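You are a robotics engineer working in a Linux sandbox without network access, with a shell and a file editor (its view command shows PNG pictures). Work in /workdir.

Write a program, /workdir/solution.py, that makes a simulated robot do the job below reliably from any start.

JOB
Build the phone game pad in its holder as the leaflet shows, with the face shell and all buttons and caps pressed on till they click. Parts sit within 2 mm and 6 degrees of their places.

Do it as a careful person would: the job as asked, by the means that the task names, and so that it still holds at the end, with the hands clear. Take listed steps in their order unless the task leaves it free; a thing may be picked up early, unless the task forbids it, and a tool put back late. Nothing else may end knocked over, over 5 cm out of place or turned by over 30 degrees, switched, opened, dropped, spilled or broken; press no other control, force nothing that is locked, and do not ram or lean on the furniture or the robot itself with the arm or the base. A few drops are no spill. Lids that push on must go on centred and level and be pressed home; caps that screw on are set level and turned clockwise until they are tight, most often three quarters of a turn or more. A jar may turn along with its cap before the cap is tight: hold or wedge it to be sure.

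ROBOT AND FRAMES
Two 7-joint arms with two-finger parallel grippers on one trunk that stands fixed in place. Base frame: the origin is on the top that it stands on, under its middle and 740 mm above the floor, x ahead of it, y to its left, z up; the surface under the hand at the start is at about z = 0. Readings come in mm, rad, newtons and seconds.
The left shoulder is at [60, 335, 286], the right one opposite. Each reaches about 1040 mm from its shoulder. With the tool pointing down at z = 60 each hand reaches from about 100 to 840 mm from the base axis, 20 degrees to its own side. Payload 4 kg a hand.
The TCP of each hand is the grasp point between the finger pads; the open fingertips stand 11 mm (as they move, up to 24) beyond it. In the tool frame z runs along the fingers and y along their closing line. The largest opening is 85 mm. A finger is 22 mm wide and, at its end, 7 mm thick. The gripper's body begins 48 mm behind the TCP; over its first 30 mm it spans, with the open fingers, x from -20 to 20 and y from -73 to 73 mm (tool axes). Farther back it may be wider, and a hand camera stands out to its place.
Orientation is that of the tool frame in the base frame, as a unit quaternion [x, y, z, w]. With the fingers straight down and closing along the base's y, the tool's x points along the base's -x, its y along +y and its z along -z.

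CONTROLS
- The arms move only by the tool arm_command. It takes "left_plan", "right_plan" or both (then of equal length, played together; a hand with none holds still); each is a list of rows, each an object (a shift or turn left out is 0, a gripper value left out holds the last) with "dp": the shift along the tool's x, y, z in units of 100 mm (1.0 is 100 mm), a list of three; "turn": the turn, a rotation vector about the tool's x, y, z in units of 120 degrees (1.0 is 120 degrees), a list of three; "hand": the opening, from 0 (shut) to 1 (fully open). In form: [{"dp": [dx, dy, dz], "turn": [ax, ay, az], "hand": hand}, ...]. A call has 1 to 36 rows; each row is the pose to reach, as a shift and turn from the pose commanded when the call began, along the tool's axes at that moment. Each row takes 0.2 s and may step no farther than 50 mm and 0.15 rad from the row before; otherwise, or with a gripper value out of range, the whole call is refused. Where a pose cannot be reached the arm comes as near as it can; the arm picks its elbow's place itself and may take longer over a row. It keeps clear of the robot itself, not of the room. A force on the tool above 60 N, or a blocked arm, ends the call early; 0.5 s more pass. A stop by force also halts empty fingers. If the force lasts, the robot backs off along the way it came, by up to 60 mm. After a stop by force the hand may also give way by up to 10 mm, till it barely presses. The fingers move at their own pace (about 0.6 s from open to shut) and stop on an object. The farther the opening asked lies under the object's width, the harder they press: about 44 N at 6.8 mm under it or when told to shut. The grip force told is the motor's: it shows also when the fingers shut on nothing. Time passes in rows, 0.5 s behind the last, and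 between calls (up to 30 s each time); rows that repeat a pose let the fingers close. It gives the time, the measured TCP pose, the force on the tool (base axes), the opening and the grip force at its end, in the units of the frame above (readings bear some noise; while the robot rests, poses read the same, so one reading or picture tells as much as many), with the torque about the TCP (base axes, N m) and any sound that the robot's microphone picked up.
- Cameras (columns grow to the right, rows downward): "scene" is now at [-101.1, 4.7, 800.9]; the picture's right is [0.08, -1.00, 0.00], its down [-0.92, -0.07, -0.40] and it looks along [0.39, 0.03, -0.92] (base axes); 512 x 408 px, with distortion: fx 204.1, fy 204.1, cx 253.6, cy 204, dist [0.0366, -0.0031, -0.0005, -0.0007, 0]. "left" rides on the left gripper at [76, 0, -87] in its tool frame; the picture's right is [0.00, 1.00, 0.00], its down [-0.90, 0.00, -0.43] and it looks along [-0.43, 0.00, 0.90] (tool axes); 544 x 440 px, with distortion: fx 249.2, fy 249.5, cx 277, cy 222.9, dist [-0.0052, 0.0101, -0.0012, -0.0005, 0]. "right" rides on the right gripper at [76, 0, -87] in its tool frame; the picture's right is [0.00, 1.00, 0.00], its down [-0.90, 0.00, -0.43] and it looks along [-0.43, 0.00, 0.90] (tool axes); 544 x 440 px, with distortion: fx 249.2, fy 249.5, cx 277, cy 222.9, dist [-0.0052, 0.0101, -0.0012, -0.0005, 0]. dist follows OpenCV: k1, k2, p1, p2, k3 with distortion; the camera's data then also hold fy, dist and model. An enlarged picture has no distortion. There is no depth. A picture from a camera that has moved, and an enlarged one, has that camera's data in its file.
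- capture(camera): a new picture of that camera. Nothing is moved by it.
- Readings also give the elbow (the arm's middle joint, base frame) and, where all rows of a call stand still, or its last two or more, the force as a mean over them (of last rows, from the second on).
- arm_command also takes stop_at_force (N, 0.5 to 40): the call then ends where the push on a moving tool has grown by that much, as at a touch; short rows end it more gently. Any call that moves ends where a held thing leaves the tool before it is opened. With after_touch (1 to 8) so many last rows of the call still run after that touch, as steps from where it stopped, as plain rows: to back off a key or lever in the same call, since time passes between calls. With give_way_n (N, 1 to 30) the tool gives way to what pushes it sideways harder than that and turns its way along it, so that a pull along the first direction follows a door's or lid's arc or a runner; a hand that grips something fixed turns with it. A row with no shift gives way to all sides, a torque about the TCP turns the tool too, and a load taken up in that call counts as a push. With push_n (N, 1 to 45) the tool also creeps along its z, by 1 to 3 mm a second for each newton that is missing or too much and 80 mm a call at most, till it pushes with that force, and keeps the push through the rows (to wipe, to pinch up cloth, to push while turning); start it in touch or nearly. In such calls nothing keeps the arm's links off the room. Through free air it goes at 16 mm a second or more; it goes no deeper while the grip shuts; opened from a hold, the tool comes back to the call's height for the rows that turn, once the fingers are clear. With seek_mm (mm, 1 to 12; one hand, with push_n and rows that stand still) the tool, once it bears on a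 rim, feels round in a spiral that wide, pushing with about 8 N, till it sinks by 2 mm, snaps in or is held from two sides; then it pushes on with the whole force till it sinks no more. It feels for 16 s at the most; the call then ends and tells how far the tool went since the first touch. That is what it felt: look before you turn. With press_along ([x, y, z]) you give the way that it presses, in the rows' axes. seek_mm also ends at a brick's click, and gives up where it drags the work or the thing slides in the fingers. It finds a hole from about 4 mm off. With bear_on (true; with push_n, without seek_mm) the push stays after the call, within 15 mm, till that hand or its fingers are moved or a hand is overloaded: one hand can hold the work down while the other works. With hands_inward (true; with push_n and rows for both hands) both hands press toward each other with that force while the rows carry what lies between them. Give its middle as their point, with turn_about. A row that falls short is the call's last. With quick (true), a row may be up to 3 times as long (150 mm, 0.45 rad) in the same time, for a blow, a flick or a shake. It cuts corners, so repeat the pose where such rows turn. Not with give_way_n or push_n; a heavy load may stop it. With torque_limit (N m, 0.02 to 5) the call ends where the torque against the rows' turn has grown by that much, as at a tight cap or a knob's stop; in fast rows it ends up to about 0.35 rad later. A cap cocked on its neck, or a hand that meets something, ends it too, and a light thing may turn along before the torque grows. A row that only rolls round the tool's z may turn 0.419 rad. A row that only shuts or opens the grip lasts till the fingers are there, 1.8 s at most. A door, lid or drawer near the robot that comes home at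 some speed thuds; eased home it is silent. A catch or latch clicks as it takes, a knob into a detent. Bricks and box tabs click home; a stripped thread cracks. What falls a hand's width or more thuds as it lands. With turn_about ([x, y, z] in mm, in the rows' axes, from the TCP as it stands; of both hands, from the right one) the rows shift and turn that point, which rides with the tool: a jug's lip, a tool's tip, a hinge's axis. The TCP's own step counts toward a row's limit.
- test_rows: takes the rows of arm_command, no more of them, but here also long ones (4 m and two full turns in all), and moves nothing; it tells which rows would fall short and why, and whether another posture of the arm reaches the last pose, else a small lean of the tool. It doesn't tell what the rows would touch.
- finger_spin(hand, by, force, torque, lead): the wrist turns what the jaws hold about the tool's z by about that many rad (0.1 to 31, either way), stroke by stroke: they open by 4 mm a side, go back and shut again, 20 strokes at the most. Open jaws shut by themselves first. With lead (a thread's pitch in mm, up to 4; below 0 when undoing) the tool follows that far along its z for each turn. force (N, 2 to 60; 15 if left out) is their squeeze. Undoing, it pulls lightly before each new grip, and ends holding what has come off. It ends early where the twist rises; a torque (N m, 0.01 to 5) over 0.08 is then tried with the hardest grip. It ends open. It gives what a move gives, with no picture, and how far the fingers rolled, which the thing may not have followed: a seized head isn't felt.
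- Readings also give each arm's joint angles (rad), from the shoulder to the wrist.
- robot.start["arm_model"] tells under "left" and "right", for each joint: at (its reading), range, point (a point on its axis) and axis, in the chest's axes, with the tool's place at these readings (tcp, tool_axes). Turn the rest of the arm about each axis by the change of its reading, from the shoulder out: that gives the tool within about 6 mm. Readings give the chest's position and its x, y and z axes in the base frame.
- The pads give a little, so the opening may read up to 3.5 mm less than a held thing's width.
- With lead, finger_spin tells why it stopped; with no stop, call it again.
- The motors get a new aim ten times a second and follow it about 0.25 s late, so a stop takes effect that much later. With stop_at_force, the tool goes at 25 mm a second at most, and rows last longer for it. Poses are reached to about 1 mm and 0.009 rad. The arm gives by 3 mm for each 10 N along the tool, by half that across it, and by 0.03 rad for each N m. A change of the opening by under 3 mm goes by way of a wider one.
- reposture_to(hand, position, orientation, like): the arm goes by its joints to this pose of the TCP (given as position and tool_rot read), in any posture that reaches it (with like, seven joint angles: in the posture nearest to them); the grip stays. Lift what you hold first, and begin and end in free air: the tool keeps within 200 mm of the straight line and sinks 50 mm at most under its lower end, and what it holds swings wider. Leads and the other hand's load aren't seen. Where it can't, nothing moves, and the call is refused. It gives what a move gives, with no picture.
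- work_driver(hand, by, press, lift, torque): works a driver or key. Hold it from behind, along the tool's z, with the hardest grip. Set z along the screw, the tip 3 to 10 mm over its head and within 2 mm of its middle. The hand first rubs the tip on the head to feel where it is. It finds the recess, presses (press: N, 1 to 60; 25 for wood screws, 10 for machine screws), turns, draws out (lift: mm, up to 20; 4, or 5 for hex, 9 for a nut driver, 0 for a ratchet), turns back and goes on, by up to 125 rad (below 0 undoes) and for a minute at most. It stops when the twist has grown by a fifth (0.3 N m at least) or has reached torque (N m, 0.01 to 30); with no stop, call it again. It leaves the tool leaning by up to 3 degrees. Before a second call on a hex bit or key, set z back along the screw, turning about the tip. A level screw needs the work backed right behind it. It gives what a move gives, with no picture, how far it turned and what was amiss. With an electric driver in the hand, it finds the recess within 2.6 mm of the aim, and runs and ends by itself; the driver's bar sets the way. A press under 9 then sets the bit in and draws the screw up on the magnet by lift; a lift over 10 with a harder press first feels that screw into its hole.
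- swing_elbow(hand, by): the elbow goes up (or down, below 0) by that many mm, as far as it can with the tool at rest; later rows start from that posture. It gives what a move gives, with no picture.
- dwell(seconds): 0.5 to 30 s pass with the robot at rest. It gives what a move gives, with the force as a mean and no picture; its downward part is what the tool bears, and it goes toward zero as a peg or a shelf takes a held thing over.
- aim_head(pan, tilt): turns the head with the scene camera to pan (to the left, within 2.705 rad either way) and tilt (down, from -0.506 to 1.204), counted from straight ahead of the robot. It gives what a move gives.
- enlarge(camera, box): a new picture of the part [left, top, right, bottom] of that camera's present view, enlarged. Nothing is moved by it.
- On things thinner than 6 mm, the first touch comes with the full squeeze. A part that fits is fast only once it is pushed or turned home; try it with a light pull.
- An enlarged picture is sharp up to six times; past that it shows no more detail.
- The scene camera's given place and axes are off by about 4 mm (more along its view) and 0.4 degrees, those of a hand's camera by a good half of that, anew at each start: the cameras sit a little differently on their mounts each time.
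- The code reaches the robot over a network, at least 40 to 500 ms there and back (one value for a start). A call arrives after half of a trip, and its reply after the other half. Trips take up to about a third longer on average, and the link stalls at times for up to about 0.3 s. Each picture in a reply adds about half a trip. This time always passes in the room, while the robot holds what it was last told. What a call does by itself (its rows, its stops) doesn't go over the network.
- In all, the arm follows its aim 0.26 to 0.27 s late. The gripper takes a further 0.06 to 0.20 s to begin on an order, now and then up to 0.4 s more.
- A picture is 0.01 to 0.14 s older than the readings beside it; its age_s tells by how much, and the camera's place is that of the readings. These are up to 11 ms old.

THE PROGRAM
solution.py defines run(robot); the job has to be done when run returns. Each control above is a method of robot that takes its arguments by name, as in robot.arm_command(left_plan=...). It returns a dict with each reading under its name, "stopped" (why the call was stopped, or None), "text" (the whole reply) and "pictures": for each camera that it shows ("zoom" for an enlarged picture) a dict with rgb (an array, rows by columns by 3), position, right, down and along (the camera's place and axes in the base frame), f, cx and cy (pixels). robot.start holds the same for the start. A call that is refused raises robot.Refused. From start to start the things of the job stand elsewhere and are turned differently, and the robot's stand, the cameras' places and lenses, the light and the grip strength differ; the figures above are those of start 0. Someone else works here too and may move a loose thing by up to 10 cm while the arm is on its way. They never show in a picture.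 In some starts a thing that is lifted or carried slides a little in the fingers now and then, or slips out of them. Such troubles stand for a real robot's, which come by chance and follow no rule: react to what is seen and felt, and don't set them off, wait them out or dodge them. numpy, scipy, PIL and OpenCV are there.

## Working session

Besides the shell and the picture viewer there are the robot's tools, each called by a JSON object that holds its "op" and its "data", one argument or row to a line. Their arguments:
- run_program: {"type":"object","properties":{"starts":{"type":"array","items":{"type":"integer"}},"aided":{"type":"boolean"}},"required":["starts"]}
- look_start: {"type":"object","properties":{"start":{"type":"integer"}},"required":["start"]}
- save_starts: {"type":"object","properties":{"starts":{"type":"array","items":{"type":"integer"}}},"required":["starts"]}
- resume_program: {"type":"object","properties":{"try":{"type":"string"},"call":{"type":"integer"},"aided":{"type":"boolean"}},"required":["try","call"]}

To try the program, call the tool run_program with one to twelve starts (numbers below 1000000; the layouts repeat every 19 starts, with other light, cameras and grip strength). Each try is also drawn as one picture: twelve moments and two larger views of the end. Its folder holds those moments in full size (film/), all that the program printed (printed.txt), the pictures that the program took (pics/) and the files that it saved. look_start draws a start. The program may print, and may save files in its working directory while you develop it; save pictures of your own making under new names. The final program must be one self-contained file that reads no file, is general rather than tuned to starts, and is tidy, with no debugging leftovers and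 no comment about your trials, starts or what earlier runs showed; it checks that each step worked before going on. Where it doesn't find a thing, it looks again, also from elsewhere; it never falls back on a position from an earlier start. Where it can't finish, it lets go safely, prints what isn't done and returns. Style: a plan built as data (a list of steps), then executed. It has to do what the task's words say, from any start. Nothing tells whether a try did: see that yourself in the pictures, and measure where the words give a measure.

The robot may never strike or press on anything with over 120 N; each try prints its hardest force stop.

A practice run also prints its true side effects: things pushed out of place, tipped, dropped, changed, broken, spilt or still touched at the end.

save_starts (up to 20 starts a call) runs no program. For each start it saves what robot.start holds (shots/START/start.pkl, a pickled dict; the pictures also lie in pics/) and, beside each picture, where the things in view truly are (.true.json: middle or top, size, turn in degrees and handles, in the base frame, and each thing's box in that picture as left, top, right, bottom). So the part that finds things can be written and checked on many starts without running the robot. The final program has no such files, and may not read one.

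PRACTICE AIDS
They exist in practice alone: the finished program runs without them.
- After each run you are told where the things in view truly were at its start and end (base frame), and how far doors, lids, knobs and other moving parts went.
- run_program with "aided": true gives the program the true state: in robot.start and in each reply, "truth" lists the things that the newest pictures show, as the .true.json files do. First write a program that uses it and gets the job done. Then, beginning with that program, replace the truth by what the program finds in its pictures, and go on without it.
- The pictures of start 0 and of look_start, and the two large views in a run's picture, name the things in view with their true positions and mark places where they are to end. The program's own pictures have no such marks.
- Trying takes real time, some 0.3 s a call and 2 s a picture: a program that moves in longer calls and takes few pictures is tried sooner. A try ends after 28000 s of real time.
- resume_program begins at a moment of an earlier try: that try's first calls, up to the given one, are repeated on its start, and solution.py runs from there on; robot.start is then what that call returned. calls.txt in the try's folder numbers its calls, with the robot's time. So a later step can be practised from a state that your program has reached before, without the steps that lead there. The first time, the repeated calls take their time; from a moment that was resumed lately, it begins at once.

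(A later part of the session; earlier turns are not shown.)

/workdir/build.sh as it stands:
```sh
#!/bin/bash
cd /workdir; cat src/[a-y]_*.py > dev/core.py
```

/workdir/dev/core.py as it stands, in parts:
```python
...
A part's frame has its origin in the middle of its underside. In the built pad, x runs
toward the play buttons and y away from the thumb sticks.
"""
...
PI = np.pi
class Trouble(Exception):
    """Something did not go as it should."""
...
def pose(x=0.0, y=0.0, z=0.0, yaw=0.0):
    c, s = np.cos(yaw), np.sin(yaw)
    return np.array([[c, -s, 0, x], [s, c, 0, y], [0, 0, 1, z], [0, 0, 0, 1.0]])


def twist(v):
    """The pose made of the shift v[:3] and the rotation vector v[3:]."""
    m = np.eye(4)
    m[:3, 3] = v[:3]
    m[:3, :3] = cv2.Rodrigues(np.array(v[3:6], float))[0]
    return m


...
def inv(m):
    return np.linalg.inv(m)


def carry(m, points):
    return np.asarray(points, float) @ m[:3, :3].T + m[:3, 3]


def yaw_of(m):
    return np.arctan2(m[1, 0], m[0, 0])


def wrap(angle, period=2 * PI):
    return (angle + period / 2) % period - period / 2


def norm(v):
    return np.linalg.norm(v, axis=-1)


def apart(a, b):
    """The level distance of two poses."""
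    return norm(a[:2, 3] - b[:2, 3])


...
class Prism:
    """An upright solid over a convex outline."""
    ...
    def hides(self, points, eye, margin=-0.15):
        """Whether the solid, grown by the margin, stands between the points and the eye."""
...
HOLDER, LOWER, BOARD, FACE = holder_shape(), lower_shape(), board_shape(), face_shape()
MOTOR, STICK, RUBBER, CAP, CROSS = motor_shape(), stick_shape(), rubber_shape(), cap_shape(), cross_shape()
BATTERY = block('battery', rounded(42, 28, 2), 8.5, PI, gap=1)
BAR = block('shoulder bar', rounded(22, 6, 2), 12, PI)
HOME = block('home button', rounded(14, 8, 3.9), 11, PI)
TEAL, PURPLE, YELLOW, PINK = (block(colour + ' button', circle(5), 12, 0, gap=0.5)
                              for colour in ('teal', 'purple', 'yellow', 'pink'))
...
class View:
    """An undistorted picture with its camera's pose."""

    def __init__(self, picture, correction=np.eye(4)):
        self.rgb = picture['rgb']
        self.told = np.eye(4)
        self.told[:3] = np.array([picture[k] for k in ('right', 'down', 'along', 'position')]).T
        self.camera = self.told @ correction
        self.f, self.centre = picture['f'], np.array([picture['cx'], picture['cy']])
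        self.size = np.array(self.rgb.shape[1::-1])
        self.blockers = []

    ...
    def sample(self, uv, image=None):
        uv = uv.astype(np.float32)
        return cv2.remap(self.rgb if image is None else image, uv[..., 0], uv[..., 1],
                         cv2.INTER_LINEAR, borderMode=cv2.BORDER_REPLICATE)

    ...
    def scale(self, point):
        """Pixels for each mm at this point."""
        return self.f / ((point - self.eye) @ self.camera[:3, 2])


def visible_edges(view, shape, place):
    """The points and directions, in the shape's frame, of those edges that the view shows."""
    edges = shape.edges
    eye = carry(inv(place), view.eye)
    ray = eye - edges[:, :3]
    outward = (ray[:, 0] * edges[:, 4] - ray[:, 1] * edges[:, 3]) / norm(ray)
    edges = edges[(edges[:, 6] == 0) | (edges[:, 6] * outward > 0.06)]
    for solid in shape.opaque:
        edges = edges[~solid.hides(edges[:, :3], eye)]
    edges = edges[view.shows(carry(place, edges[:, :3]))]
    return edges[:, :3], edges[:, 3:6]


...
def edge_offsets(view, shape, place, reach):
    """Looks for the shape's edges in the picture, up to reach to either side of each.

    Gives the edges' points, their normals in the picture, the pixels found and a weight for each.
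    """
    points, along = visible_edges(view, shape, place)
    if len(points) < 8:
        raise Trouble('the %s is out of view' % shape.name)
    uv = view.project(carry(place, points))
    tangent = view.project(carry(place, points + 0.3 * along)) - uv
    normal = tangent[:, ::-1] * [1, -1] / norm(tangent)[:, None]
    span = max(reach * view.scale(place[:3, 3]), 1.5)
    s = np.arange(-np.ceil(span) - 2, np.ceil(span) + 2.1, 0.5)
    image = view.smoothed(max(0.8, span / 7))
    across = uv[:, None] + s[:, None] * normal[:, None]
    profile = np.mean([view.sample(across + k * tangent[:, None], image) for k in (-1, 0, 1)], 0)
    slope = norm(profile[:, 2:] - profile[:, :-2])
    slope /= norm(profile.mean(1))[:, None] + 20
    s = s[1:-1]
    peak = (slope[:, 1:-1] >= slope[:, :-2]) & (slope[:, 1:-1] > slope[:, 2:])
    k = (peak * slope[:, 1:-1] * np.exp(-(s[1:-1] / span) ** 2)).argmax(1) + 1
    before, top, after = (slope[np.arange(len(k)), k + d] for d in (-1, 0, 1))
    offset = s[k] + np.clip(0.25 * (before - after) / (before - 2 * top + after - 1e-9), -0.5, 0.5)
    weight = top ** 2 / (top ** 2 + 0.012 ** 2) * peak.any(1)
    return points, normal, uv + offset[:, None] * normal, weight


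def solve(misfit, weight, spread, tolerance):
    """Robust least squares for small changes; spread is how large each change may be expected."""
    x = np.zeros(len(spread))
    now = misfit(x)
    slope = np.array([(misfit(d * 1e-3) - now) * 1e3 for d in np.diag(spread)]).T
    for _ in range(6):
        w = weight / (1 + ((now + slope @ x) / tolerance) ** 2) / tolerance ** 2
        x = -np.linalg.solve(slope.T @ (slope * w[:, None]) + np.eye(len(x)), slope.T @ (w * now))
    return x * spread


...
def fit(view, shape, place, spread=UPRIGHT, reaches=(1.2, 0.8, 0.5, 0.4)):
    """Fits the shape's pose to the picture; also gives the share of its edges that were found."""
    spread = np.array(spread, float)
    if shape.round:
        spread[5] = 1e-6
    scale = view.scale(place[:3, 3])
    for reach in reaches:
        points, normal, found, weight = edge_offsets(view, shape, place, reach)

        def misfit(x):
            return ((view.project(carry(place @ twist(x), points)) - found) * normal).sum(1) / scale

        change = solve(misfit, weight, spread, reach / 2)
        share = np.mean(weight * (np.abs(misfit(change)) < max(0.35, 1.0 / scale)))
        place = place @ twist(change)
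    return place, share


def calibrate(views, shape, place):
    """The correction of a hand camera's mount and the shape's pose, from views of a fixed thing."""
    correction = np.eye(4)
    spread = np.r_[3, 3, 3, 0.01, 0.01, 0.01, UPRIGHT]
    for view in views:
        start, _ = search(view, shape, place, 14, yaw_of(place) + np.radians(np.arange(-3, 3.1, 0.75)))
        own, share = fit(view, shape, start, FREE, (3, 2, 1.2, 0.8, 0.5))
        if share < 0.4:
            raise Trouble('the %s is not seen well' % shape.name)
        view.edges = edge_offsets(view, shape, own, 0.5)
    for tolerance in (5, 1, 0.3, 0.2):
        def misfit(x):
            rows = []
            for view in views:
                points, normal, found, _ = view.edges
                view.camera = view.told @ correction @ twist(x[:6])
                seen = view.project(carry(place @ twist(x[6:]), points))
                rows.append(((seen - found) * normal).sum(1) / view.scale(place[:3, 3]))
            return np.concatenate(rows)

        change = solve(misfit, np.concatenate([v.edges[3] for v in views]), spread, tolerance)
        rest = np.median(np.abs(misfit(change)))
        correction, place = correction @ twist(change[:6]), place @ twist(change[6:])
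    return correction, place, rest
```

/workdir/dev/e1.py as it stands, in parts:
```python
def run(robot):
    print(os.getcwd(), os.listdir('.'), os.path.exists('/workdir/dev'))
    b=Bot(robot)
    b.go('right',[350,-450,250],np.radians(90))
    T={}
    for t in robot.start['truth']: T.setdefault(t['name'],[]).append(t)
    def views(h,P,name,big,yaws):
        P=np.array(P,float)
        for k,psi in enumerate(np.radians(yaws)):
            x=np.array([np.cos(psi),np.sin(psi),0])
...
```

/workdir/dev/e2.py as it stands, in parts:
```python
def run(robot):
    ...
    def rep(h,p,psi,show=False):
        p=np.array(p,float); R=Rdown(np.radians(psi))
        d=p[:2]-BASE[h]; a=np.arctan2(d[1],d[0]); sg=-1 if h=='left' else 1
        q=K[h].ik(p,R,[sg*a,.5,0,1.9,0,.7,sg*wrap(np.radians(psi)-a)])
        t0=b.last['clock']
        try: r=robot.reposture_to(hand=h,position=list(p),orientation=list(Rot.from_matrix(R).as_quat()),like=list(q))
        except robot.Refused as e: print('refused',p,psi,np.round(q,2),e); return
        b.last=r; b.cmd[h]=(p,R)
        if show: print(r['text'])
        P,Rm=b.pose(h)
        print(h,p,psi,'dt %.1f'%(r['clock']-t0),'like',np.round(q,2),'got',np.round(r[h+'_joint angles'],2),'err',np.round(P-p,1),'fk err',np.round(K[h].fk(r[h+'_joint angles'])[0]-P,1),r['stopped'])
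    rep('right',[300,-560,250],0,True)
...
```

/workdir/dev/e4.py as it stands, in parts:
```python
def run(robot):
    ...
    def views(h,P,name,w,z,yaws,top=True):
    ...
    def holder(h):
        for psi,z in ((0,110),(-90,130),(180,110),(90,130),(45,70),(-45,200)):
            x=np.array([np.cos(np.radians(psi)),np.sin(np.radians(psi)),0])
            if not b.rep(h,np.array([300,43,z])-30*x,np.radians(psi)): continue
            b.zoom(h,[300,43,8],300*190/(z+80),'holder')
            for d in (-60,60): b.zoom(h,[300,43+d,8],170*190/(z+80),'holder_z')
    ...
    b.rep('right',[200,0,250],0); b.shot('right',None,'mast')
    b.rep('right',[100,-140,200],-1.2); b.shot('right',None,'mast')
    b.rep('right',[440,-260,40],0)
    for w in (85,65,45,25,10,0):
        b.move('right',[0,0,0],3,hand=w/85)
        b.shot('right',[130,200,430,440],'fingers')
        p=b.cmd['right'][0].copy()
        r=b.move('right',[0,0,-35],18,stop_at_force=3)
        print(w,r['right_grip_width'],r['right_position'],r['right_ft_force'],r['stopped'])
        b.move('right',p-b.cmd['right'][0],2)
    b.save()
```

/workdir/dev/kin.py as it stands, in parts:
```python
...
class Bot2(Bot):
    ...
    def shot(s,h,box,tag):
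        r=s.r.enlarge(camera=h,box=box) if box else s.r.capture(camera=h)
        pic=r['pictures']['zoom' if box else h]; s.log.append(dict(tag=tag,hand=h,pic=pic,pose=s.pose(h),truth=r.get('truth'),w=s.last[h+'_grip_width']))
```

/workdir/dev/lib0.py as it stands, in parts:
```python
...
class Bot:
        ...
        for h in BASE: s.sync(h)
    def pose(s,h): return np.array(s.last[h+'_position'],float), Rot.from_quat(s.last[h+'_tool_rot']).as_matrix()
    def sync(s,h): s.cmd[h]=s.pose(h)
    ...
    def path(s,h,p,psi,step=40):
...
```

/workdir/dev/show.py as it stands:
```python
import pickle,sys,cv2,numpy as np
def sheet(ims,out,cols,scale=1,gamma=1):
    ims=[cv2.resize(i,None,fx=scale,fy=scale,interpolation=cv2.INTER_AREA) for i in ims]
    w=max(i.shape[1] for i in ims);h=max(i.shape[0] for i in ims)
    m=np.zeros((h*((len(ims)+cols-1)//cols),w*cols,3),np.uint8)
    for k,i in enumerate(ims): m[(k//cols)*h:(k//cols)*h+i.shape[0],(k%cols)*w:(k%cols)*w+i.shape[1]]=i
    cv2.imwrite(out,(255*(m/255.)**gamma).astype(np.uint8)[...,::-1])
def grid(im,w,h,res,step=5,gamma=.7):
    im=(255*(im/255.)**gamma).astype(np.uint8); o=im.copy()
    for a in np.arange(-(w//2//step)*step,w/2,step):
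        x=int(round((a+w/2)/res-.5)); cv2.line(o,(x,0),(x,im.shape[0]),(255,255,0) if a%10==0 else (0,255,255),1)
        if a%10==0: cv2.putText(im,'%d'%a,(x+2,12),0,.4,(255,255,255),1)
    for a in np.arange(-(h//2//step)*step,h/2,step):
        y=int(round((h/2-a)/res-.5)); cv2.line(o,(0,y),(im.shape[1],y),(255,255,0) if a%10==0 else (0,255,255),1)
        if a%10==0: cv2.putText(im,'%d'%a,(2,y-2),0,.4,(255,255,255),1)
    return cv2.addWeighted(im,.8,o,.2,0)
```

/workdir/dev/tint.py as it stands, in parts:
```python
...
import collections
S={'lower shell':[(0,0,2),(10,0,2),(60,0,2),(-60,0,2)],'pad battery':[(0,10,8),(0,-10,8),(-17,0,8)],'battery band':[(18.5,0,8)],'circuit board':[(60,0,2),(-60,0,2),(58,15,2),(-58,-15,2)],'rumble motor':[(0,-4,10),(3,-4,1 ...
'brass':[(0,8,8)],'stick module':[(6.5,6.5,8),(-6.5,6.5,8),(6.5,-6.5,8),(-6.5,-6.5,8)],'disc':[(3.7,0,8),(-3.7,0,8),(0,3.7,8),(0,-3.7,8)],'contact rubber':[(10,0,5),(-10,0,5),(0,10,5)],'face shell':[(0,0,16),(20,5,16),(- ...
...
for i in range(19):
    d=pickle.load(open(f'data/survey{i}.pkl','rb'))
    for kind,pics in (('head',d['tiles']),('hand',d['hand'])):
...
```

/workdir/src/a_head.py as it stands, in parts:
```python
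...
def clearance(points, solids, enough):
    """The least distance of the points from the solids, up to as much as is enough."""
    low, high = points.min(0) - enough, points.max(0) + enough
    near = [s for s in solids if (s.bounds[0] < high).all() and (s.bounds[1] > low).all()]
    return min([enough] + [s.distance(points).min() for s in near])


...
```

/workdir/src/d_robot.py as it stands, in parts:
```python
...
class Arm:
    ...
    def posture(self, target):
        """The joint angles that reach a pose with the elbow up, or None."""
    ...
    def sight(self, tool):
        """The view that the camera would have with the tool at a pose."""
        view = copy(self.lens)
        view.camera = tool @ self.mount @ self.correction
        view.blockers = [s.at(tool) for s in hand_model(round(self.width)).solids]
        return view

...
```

```bash
cd /workdir; cat > src/c_vision.py <<'E'
# ---------------------------------------------------------------- seeing

class View:
    """An undistorted picture with its camera's pose."""

    def __init__(self, picture, correction=np.eye(4)):
        self.rgb = picture['rgb']
        self.told = np.eye(4)
        self.told[:3] = np.array([picture[k] for k in ('right', 'down', 'along', 'position')]).T
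        self.camera = self.told @ correction
        self.f, self.centre = picture['f'], np.array([picture['cx'], picture['cy']])
        self.size = np.array(self.rgb.shape[1::-1])
        self.blockers = []

    @property
    def eye(self):
        return self.camera[:3, 3]

    def project(self, points):
        v = (points - self.eye) @ self.camera[:3, :3]
        return self.f * v[..., :2] / np.maximum(v[..., 2:], 1.0) + self.centre

    def shows(self, points, border=3):
        uv = self.project(points)
        seen = ((uv > border) & (uv < self.size - 1 - border)).all(-1)
        for solid in self.blockers:
            seen &= ~solid.hides(points, self.eye, 0.7)
        return seen

    def sample(self, uv, image):
        uv = uv.astype(np.float32)
        return cv2.remap(image, uv[..., 0], uv[..., 1], cv2.INTER_LINEAR, borderMode=cv2.BORDER_REPLICATE)

    def smoothed(self, sigma):
        return cv2.GaussianBlur(self.rgb.astype(np.float32), (0, 0), sigma)

    def scale(self, point):
        """Pixels for each mm at this point."""
        return self.f / ((point - self.eye) @ self.camera[:3, 2])


def tints_of(rgb):
    log = np.log(np.float32(rgb) + 10)
    return np.stack([log[..., 1], log[..., 0] - log[..., 1], log[..., 2] - log[..., 1]], -1)


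def likeness(tints, tint):
    """From 0 to 1: how well the tints match one, which glare may have made paler and brighter."""
    neutral = np.float32([0.10, 0.07])
    hue, seen = np.float32(tint[1:]) - neutral, tints[..., 1:] - neutral
    full = np.clip(seen @ hue / (hue @ hue + 1e-6), 0.45 if norm(hue) > 0.1 else 1.0, 1.3)
    off = norm(seen - full[..., None] * hue) / (0.045 + 0.12 * norm(hue))
    light = (tints[..., 0] - tint[0] - 0.5 * norm(hue) * np.maximum(1 - full, 0)) / 0.2
    return np.exp(-0.5 * (off ** 2 + light ** 2))


def visible_edges(view, shape, place):
    """The points and directions, in the shape's frame, of those edges that the view shows."""
    edges = shape.edges
    eye = carry(inv(place), view.eye)
    ray = eye - edges[:, :3]
    outward = (ray[:, 0] * edges[:, 4] - ray[:, 1] * edges[:, 3]) / norm(ray)
    edges = edges[(edges[:, 6] == 0) | (edges[:, 6] * outward > 0.06)]
    for solid in shape.opaque:
        edges = edges[~solid.hides(edges[:, :3], eye)]
    edges = edges[view.shows(carry(place, edges[:, :3]))]
    return edges[:, :3], edges[:, 3:6]


def search(view, shape, guess, reach, turn):
    """The upright pose, within this reach and turn of the guess, at which the edges match best."""
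    scale = view.scale(guess[:3, 3])
    grain = max(reach / 22, 0.3, 0.8 / scale)
    steps = int(reach / grain)
    half = int((shape.radius + 1.2 * shape.height) / grain) + steps + 4
    level = guess[2, 3] + shape.height
    axis = np.arange(-half, half + 1) * grain
    xs, ys = np.meshgrid(guess[0, 3] + axis, guess[1, 3] + axis, indexing='ij')
    uv = view.project(np.dstack([xs, ys, np.full_like(xs, level)]))
    flat = np.log(view.sample(uv, view.smoothed(max(0.6, 0.6 * grain * scale))) + 15)
    gx, gy = np.gradient(flat, axis=(0, 1))
    slopes = np.array([norm(gx * np.cos(a) + gy * np.sin(a)) for a in np.arange(16) * PI / 16])
    slopes = np.maximum(slopes - np.roll(slopes, 8, 0), 0)
    maps = [cv2.GaussianBlur((s / (s + 0.03)).astype(np.float32), (0, 0), 0.9) for s in slopes]
    turn = min(turn, shape.period / 2)
    best = (guess, 0.0)
    for yaw in np.linspace(-turn, turn, 2 * int(np.ceil(turn * shape.radius / grain / 2)) + 1):
        place = guess @ pose(yaw=yaw)
        points, along = visible_edges(view, shape, place)
        if len(points) < len(shape.edges) / 8:
            continue
        ray, along = carry(place, points) - view.eye, along @ place[:3, :3].T
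        flat = view.eye + ray * (level - view.eye[2]) / ray[:, 2:]
        cells = np.round((flat[:, :2] - guess[:2, 3]) / grain).astype(int) + half - steps
        cells = np.clip(cells, 0, 2 * (half - steps))
        bins = np.round((np.arctan2(along[:, 1], along[:, 0]) + PI / 2) * 16 / PI).astype(int) % 16
        total = sum(maps[b][i:i + 2 * steps + 1, j:j + 2 * steps + 1] for b, (i, j) in zip(bins, cells))
        i, j = np.unravel_index(total.argmax(), total.shape)
        if total[i, j] / len(points) > best[1]:
            best = (pose((i - steps) * grain, (j - steps) * grain) @ place, total[i, j] / len(points))
    return best


def edge_offsets(view, shape, place, reach):
    """Looks for the shape's edges in the picture, up to reach to either side of each.

    Gives the edges' points, their normals in the picture, the pixels found and a weight for each.
    """
    points, along = visible_edges(view, shape, place)
    if len(points) < 8:
        raise Trouble('the %s is out of view' % shape.name)
    uv = view.project(carry(place, points))
    tangent = view.project(carry(place, points + 0.3 * along)) - uv
    normal = tangent[:, ::-1] * [1, -1] / norm(tangent)[:, None]
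    span = max(reach * view.scale(place[:3, 3]), 1.5)
    s = np.arange(-np.ceil(span) - 2, np.ceil(span) + 2.1, 0.5)
    image = view.smoothed(max(0.8, span / 7))
    across = uv[:, None] + s[:, None] * normal[:, None]
    profile = np.mean([view.sample(across + k * tangent[:, None], image) for k in (-1, 0, 1)], 0)
    slope = norm(profile[:, 2:] - profile[:, :-2])
    slope /= norm(profile.mean(1))[:, None] + 20
    s = s[1:-1]
    peak = (slope[:, 1:-1] >= slope[:, :-2]) & (slope[:, 1:-1] > slope[:, 2:])
    k = (peak * slope[:, 1:-1] * np.exp(-(s[1:-1] / span) ** 2)).argmax(1) + 1
    before, top, after = (slope[np.arange(len(k)), k + d] for d in (-1, 0, 1))
    offset = s[k] + np.clip(0.25 * (before - after) / (before - 2 * top + after - 1e-9), -0.5, 0.5)
    weight = top ** 2 / (top ** 2 + 0.012 ** 2) * peak.any(1)
    return points, normal, uv + offset[:, None] * normal, weight


def solve(misfit, weight, spread, tolerance):
    """Robust least squares for small changes; spread is how large each change may be expected."""
    x = np.zeros(len(spread))
    now = misfit(x)
    slope = np.array([(misfit(d * 1e-3) - now) * 1e3 for d in np.diag(spread)]).T
    for _ in range(6):
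        w = weight / (1 + ((now + slope @ x) / tolerance) ** 2) / tolerance ** 2
        x = -np.linalg.solve(slope.T @ (slope * w[:, None]) + np.eye(len(x)), slope.T @ (w * now))
    return x * spread


UPRIGHT = (3, 3, 0, 0, 0, 0.1)
FREE = (3, 3, 3, 0.1, 0.1, 0.1)


def fit(view, shape, place, spread=UPRIGHT, reaches=(1.2, 0.8, 0.5, 0.4)):
    """Fits the shape's pose to the picture; also gives the share of its edges that were found."""
    spread = np.array(spread) * [1, 1, 1, 1, 1, shape.period > 0]
    scale = view.scale(place[:3, 3])
    for reach in reaches:
        points, normal, found, weight = edge_offsets(view, shape, place, reach)

        def misfit(x):
            return ((view.project(carry(place @ twist(x), points)) - found) * normal).sum(1) / scale

        change = solve(misfit, weight, spread, reach / 2)
        share = np.mean(weight * (np.abs(misfit(change)) < max(0.35, 1.0 / scale)))
        place = place @ twist(change)
    return place, share


def calibrate(views, shape, place):
    """The correction of a hand camera's mount and the shape's pose, from views of a fixed thing."""
    correction, edges = np.eye(4), []
    spread = np.r_[3, 3, 3, 0.01, 0.01, 0.01, UPRIGHT]
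    for view in views:
        own, share = fit(view, shape, search(view, shape, place, 20, 0.06)[0], FREE, (3, 2, 1.2, 0.8, 0.5))
        if share < 0.4:
            raise Trouble('the %s is not seen well' % shape.name)
        edges.append(edge_offsets(view, shape, own, 0.5))
    for tolerance in (5, 1, 0.3, 0.2):
        def misfit(x):
            rows = []
            for view, (points, normal, found, _) in zip(views, edges):
                view.camera = view.told @ correction @ twist(x[:6])
                seen = view.project(carry(place @ twist(x[6:]), points))
                rows.append(((seen - found) * normal).sum(1) / view.scale(place[:3, 3]))
            return np.concatenate(rows)

        change = solve(misfit, np.concatenate([e[3] for e in edges]), spread, tolerance)
        rest = np.median(np.abs(misfit(change)))
        correction, place = correction @ twist(change[:6]), place @ twist(change[6:])
    return correction, place, rest


AHEAD, BEHIND, ASIDE = 800, 60, 900
CELL_X, CELL_Y = np.mgrid[AHEAD:-BEHIND:-2, ASIDE:-ASIDE:-2] - 0.5


class Overhead(View):
    """Pictures taken from one place, joined into a view straight down with a pixel for each mm of table.

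    Its maps have a cell for each 2 mm; free marks the cells in which the table is in plain sight.
    """

    def __init__(self, views, hiding):
        x, y, z = views[0].eye
        rgb = np.zeros((AHEAD + BEHIND, 2 * ASIDE, 3), np.uint8)
        super().__init__({'rgb': rgb, 'right': (0, -1, 0), 'down': (-1, 0, 0), 'along': (0, 0, -1),
                          'position': (x, y, z), 'f': z, 'cx': ASIDE - y, 'cy': AHEAD - x})
        shown = np.zeros(rgb.shape[:2], bool)
        for view in views:
            lens = np.array([[view.f, 0, view.centre[0]], [0, view.f, view.centre[1]], [0, 0, 1]])
            mapping = lens @ view.camera[:3, :3].T @ [[0, -1, AHEAD - x], [-1, 0, ASIDE - y], [0, 0, -z]]
            source = np.dstack([view.rgb, np.pad(np.full(view.size[::-1] - 4, 255, np.uint8), 2)])
            flat = cv2.warpPerspective(source, mapping, rgb.shape[1::-1], flags=cv2.INTER_LINEAR | cv2.WARP_INVERSE_MAP)
            inside = flat[..., 3] == 255
            rgb[inside] = flat[inside, :3]
            shown |= inside
        self.tints = tints_of(cv2.resize(rgb, None, fx=0.5, fy=0.5, interpolation=cv2.INTER_AREA))
        self.free = shown[::2, ::2] & shown[1::2, 1::2]
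        self.cover(hiding, 6)
        self.plain = None

    def silhouette(self, solids, margin):
        mask = np.zeros(self.free.shape, np.uint8)
        for solid in solids:
            if solid.bounds[0][2] < self.eye[2] - 30:
                corners = np.minimum(solid.corners, [np.inf, np.inf, self.eye[2] - 30])
                cv2.fillConvexPoly(mask, cv2.convexHull(np.int32(self.project(corners) / 2)), 1)
        return cv2.dilate(mask, np.ones((margin + 1, margin + 1))) > 0

    def cover(self, solids, margin):
        self.free &= ~self.silhouette(solids, margin)

    def level(self, sure):
        """Takes the mat's colour and shading out of the tints; most of the sure cells show the mat."""
        usual = np.median(self.tints[self.free & sure], 0)
        off = cv2.blur(self.tints, (3, 3)) - usual
        self.plain = self.free & (norm(off[..., 1:]) < 0.055) & (np.abs(off[..., 0]) < 0.7)
        weight = np.float32(ndimage.binary_erosion(self.plain, iterations=2))[..., None]
        total = cv2.GaussianBlur(np.dstack([off * weight, weight]), (0, 0), 14)
        self.tints = self.tints - usual - total[..., :3] / (total[..., 3:] + 1e-3)

    def colour_match(self, shape, place):
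        """How well the picture has the shape's colours at this pose."""
        matches = []
        for tint, points in shape.patches:
            uv = (self.project(carry(place, points))[None] - 0.5) / 2
            matches.append(np.median(likeness(self.sample(uv, self.tints), tint)))
        return np.mean(matches)

    def sightings(self, shape, count):
        """Up to count places at which the shape may lie, each with a score from 0 to 1."""
        tint, points = shape.patches[0]
        alike = cv2.GaussianBlur(np.float32(likeness(self.tints, tint) * self.free), (0, 0), shape.radius / 6 + 0.5)
        peaks = np.argwhere((alike > 0.12) & (alike == ndimage.maximum_filter(alike, int(shape.radius) + 2)))
        found = []
        for cell in sorted(map(tuple, peaks), key=lambda c: -alike[c])[:count]:
            ray = np.array([CELL_X[cell], CELL_Y[cell], 0]) - self.eye
            x, y, _ = self.eye + ray * (1 - (shape.rest + points[0, 2]) / self.eye[2])
            place, edges = search(self, shape, pose(x, y, shape.rest), 4 + 0.4 * shape.radius, PI)
            turns = (0, PI) if shape.period > PI and len(shape.patches) > 1 else (0,)
            colour, turn = max((self.colour_match(shape, place @ pose(yaw=t)), t) for t in turns)
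            found.append((edges * np.sqrt(colour), place @ pose(yaw=turn)))
        return found


E
cat > src/e_table.py <<'E'
# ---------------------------------------------------------------- the table

@dataclass(eq=False)
class Thing:
    shape: Shape
    place: np.ndarray
    built_in: bool = False

    def solids(self):
        return self.shape.at(self.place)


def longest_run(marks):
    labels, _ = ndimage.label(marks)
    return labels == np.bincount(labels[marks]).argmax()


class Table:
    """What is known of the work place: the mat, the fixed things and the parts."""

    def __init__(self):
        self.mat = None
        self.holder = None
        self.fixed = list(MAST)
        self.stands = []
        self.things = []
        self.unseen = None

    def solids(self, but=None):
        parts = [s for thing in self.things if thing is not but for s in thing.solids()]
        return self.fixed + self.stands + parts

    def find_mat(self, view):
        """Measures the mat; walls stand behind it and to its left."""
        near = (CELL_X > 0) & (CELL_X < 450)
        view.level(near & (np.abs(CELL_Y) < 350))
        across = longest_run((view.plain & near).sum(0) > 0.3 * (view.free & near).sum(0))
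        along = longest_run(view.plain[:, across].sum(1) > 0.15 * view.free[:, across].sum(1))
        self.mat = along[:, None] & across
        back, left = CELL_X[self.mat].max(), CELL_Y[self.mat].max()
        self.fixed += [box(back + 15, 2000, -2000, 2000, 0, 2000), box(-2000, 2000, left + 15, 2000, 0, 2000)]

    def find_leaflet(self, view):
        """Finds the foot of the leaflet, which leans back from it."""
        paper = ndimage.binary_fill_holes(np.pad(view.tints[..., 0] > 0.2, ((1, 0), (0, 0)), constant_values=True))[1:]
        paper = ndimage.minimum_filter(paper & self.mat & (CELL_X > 350), 41, mode='constant', cval=1)
        if not paper.any():
            raise Trouble('the leaflet is not seen')
        paper = ndimage.maximum_filter(longest_run(paper), 41)
        cells = np.c_[CELL_X[paper], CELL_Y[paper]]
        left, right = (cells[(cells @ (-1, side)).argmax()] for side in (0.5, -0.5))
        (dx, dy), half = left - right, norm(left - right) / 2
        upright = pose(*(left + right) / 2, 0, np.arctan2(-dx, dy)) @ twist([0, 0, 0, PI / 2, 0, 0])
        self.fixed.append(Prism(np.array([(-3, 0), (195, 0), (195, 270), (125, 270)]), -half - 3, half + 3).at(upright))

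    def find_holder(self, view):
        """Finds the holder, whose side for the thumb sticks faces the robot."""
        score, place = max(view.sightings(HOLDER, 3), key=lambda s: s[0], default=(0, None))
        if score < 0.3:
            raise Trouble('the holder is not seen')
        self.holder = pose(*place[:2, 3], 0, wrap(yaw_of(place) + PI / 2, PI) - PI / 2)
        self.fixed += HOLDER.at(self.holder)

    def find_parts(self, view, missing):
        """Adds those of the missing parts that the view shows, the large ones first."""
        view.free &= self.mat
        view.cover(self.fixed, 2)
        if view.free.sum() < 500:
            return
        self.unseen &= ~ndimage.binary_erosion(view.free, iterations=5)
        view.level(view.free)
        for large in (True, False):
            view.cover(self.solids(), 2)
            shapes = [s for s in missing if (s.radius > 50 or s.rest > 0) == large]
            found = [(score, s, place) for s in shapes for score, place in view.sightings(s, missing[s] + 5)]
            for score, shape, place in sorted(found, key=lambda f: -f[0]):
                inner = carry(place, shape.patches[0][1]) * [1, 1, 0] + [0, 0, 1]
                taken = any(clearance(inner + [0, 0, t.shape.rest + 1], t.solids(), 1) < 1 or apart(t.place, place) < 8
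                            for t in self.things)
                DEBUG.append((score, shape.name, place[:2, 3], taken, missing[shape]))
                if score > 0.38 and missing[shape] > 0 and not taken:
                    self.things.append(Thing(shape, place))
                    missing[shape] -= 1
            if large:
                self.note_stands()

    def note_stands(self):
        """The board comes on a block and the rubbers on a rail; both stay when the parts are taken."""
        board, rubbers = ([t.place for t in self.things if t.shape is s and t.place[2, 3] == s.rest]
                          for s in (BOARD, RUBBER))
        stands = [box(-66, 66, -23.5, 23.5, -11, 0).at(place) for place in board]
        if len(rubbers) == 2 and apart(*rubbers) < 90:
            middle, (dx, dy) = (rubbers[0] + rubbers[1])[:2, 3] / 2, (rubbers[0] - rubbers[1])[:2, 3]
            stands.append(box(-58, 58, -15, 15, 0, 11).at(pose(*middle, 0, np.arctan2(dy, dx))))
        self.stands += [s for s in stands if clearance(s.corners.mean(0)[None], self.stands, 1) > 0]


DEBUG = []
E
./build.sh; cat > dev/fake.py <<'E'
import sys,pickle; sys.path.insert(0,'/workdir/dev')
from core import *
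np.set_printoptions(suppress=True,precision=2,linewidth=160)
class Fake:
    class Refused(Exception): pass
    def __init__(s,i): s.start=pickle.load(open(f'/workdir/shots/{i}/start.pkl','rb'))
def put(rig,arm,T,w=None):
    q=arm.posture(T); assert q is not None
    rig.readings[arm.side+'_joint angles']=q; rig.readings[arm.side+'_position']=T[:3,3]; rig.readings[arm.side+'_tool_rot']=Rotation.from_matrix(T[:3,:3]).as_quat()
    if w is not None: rig.readings[arm.side+'_grip_width']=w
INV={LOWER:1,BATTERY:1,MOTOR:2,BOARD:1,RUBBER:2,STICK:2,FACE:1,HOME:1,BAR:2,TEAL:1,PURPLE:1,YELLOW:1,PINK:1,CAP:2,CROSS:1}
NAME={'pad battery':'battery','play button':'button'}
E
cat > dev/t_survey.py <<'E'
from fake import *
import core,time
from show import sheet
ims=[]
for i in map(int,sys.argv[1:] or range(19)):
    t0=time.time()
    d=pickle.load(open(f'data/survey{i}.pkl','rb')); rig=Rig(Fake(i))
    put(rig,rig.arms[0],pose(330,260,430,np.radians(-15))@DOWN); put(rig,rig.arms[1],pose(330,-330,430,0)@DOWN)
    body=[s for a in rig.arms for s in a.solids()]
    T=Table(); sc=dict(d['scene']); K=np.array([[sc['f'],0,sc['cx']],[0,sc['f'],sc['cy']],[0,0,1]]); sc['rgb']=cv2.undistort(sc['rgb'],K,sc['dist'])
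    v=Overhead([View(sc)],body+MAST); T.find_mat(v); T.unseen=T.mat.copy()
    v=Overhead([View(p) for p in d['tiles']],body+MAST); v.level(T.mat)
    T.find_leaflet(v); T.find_holder(v)
    missing=Counter(INV); core.DEBUG.clear()
    v=Overhead([View(p) for p in d['tiles']],body+MAST)
    T.find_parts(v,missing); n1=len(T.things); free=v.free.copy()
    for k in (0,4):
        if +missing:
            h=Overhead([View(p) for p in d['hand'][k:k+4]],body); T.find_parts(h,missing)
    lf=T.fixed[5].corners
    print(i,'mat',CELL_X[T.mat].max(),CELL_Y[T.mat].min()-T.holder[1,3].round(),CELL_Y[T.mat].max()-T.holder[1,3].round(),'holder',T.holder[:2,3].round(),np.degrees(yaw_of(T.holder)).round(1),'leaf',norm(lf[0]-lf[4]).round(),n1,len(T.things),[s.name for s in +missing],'%.1fs'%(time.time()-t0))
    errs=[]
    for t in d['truth'].values():
        m=[x for x in T.things if NAME.get(t['name'],t['name']) in x.shape.name and norm(x.place[:2,3]-t['centre'][:2])<18]
        if not m: print('   MISSED',t['name'],t['centre']); continue
        x=m[0]; e=abs(np.degrees(wrap(yaw_of(x.place)-np.radians(t['yaw']),x.shape.period))) if x.shape.period else 0
        errs.append(norm(x.place[:2,3]-t['centre'][:2]))
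        if e>8: print('   yaw',t['name'],round(e))
    acc=[x for x in core.DEBUG if x[0]>.38 and not x[3] and x[4]>0]; rej=[x for x in core.DEBUG if not x[3] and (x[0]<=.38 or x[4]<=0)]
    print('   err max %.1f'%max(errs),'low',[(round(x[0],2),x[1]) for x in sorted(acc,key=lambda x:x[0])[:2]],'rej',[(round(x[0],2),x[1],x[2].round()) for x in sorted(rej,key=lambda x:-x[0])[:2]])
    im=v.rgb[::2,::2].copy(); im[~free]=im[~free]*.6; im[T.unseen]=im[T.unseen]*[1,.5,.5]
    for t in T.things: cv2.putText(im,t.shape.name[:5],tuple(int(a) for a in v.project(t.place[:3,3])/2),0,.35,(255,255,0))
    cv2.imwrite(f'tmp/s{i}.png',im[...,::-1])
E
cd /workdir; PYTHONPATH=dev python3 dev/t_survey.py 0 16 1 2>&1 | sed 's/np.float32//g;s/array//g'
```

```text
Traceback (most recent call last):
  File "/workdir/dev/t_survey.py", line 1, in <module>
    from fake import *
  File "/workdir/dev/fake.py", line 2, in <module>
    from core import *
  File "/workdir/dev/core.py", line 13, in <module>
    import cv2
ModuleNotFoundError: No module named 'cv2'
```

```bash
cd /workdir; echo $PYTHONPATH; python3 dev/t_survey.py 0 16 1 2>&1 | sed 's/np.float32//g;s/array//g'
```

```text
0 mat 769.5 -597.5 610.5 holder [305.  45.] -90.0 leaf 430.0 19 20 [] 15.7s
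   yaw lower shell 177
   err max 14.9 low [((0.5), 'rumble motor'), ((0.56), 'lower shell')] rej [((0.56), 'rumble motor', ([440., 479.])), ((0.35), 'thumb cap', ([-49., 289.]))]
16 mat 693.5 -603.5 598.5 holder [244. 185.] -90.0 leaf 428.0 17 20 [] 12.1s
   MISSED rumble motor [572.0, 451.0, 5.0]
   err max 11.5 low [((0.46), 'rumble motor'), ((0.48), 'rumble motor')] rej [((0.85), 'thumb cap', ([307.,   6.])), ((0.82), 'yellow button', ([236.,  51.]))]
1 mat 707.5 -599.5 598.5 holder [257.  39.] -90.0 leaf 426.0 19 20 [] 15.3s
   err max 8.0 low [((0.41), 'direction cross'), ((0.48), 'rumble motor')] rej [((0.74), 'teal button', ([ 150., -104.])), ((0.48), 'battery', ([492., 228.]))]
```

```bash
cd /workdir; python3 -c "
import cv2,numpy as np
a=[cv2.imread(f'tmp/s{i}.png') for i in (16,1)]
cv2.imwrite('tmp/a.png',cv2.resize(np.vstack(a),None,fx=1.5,fy=1.5))"
```

```text
(no output)
```

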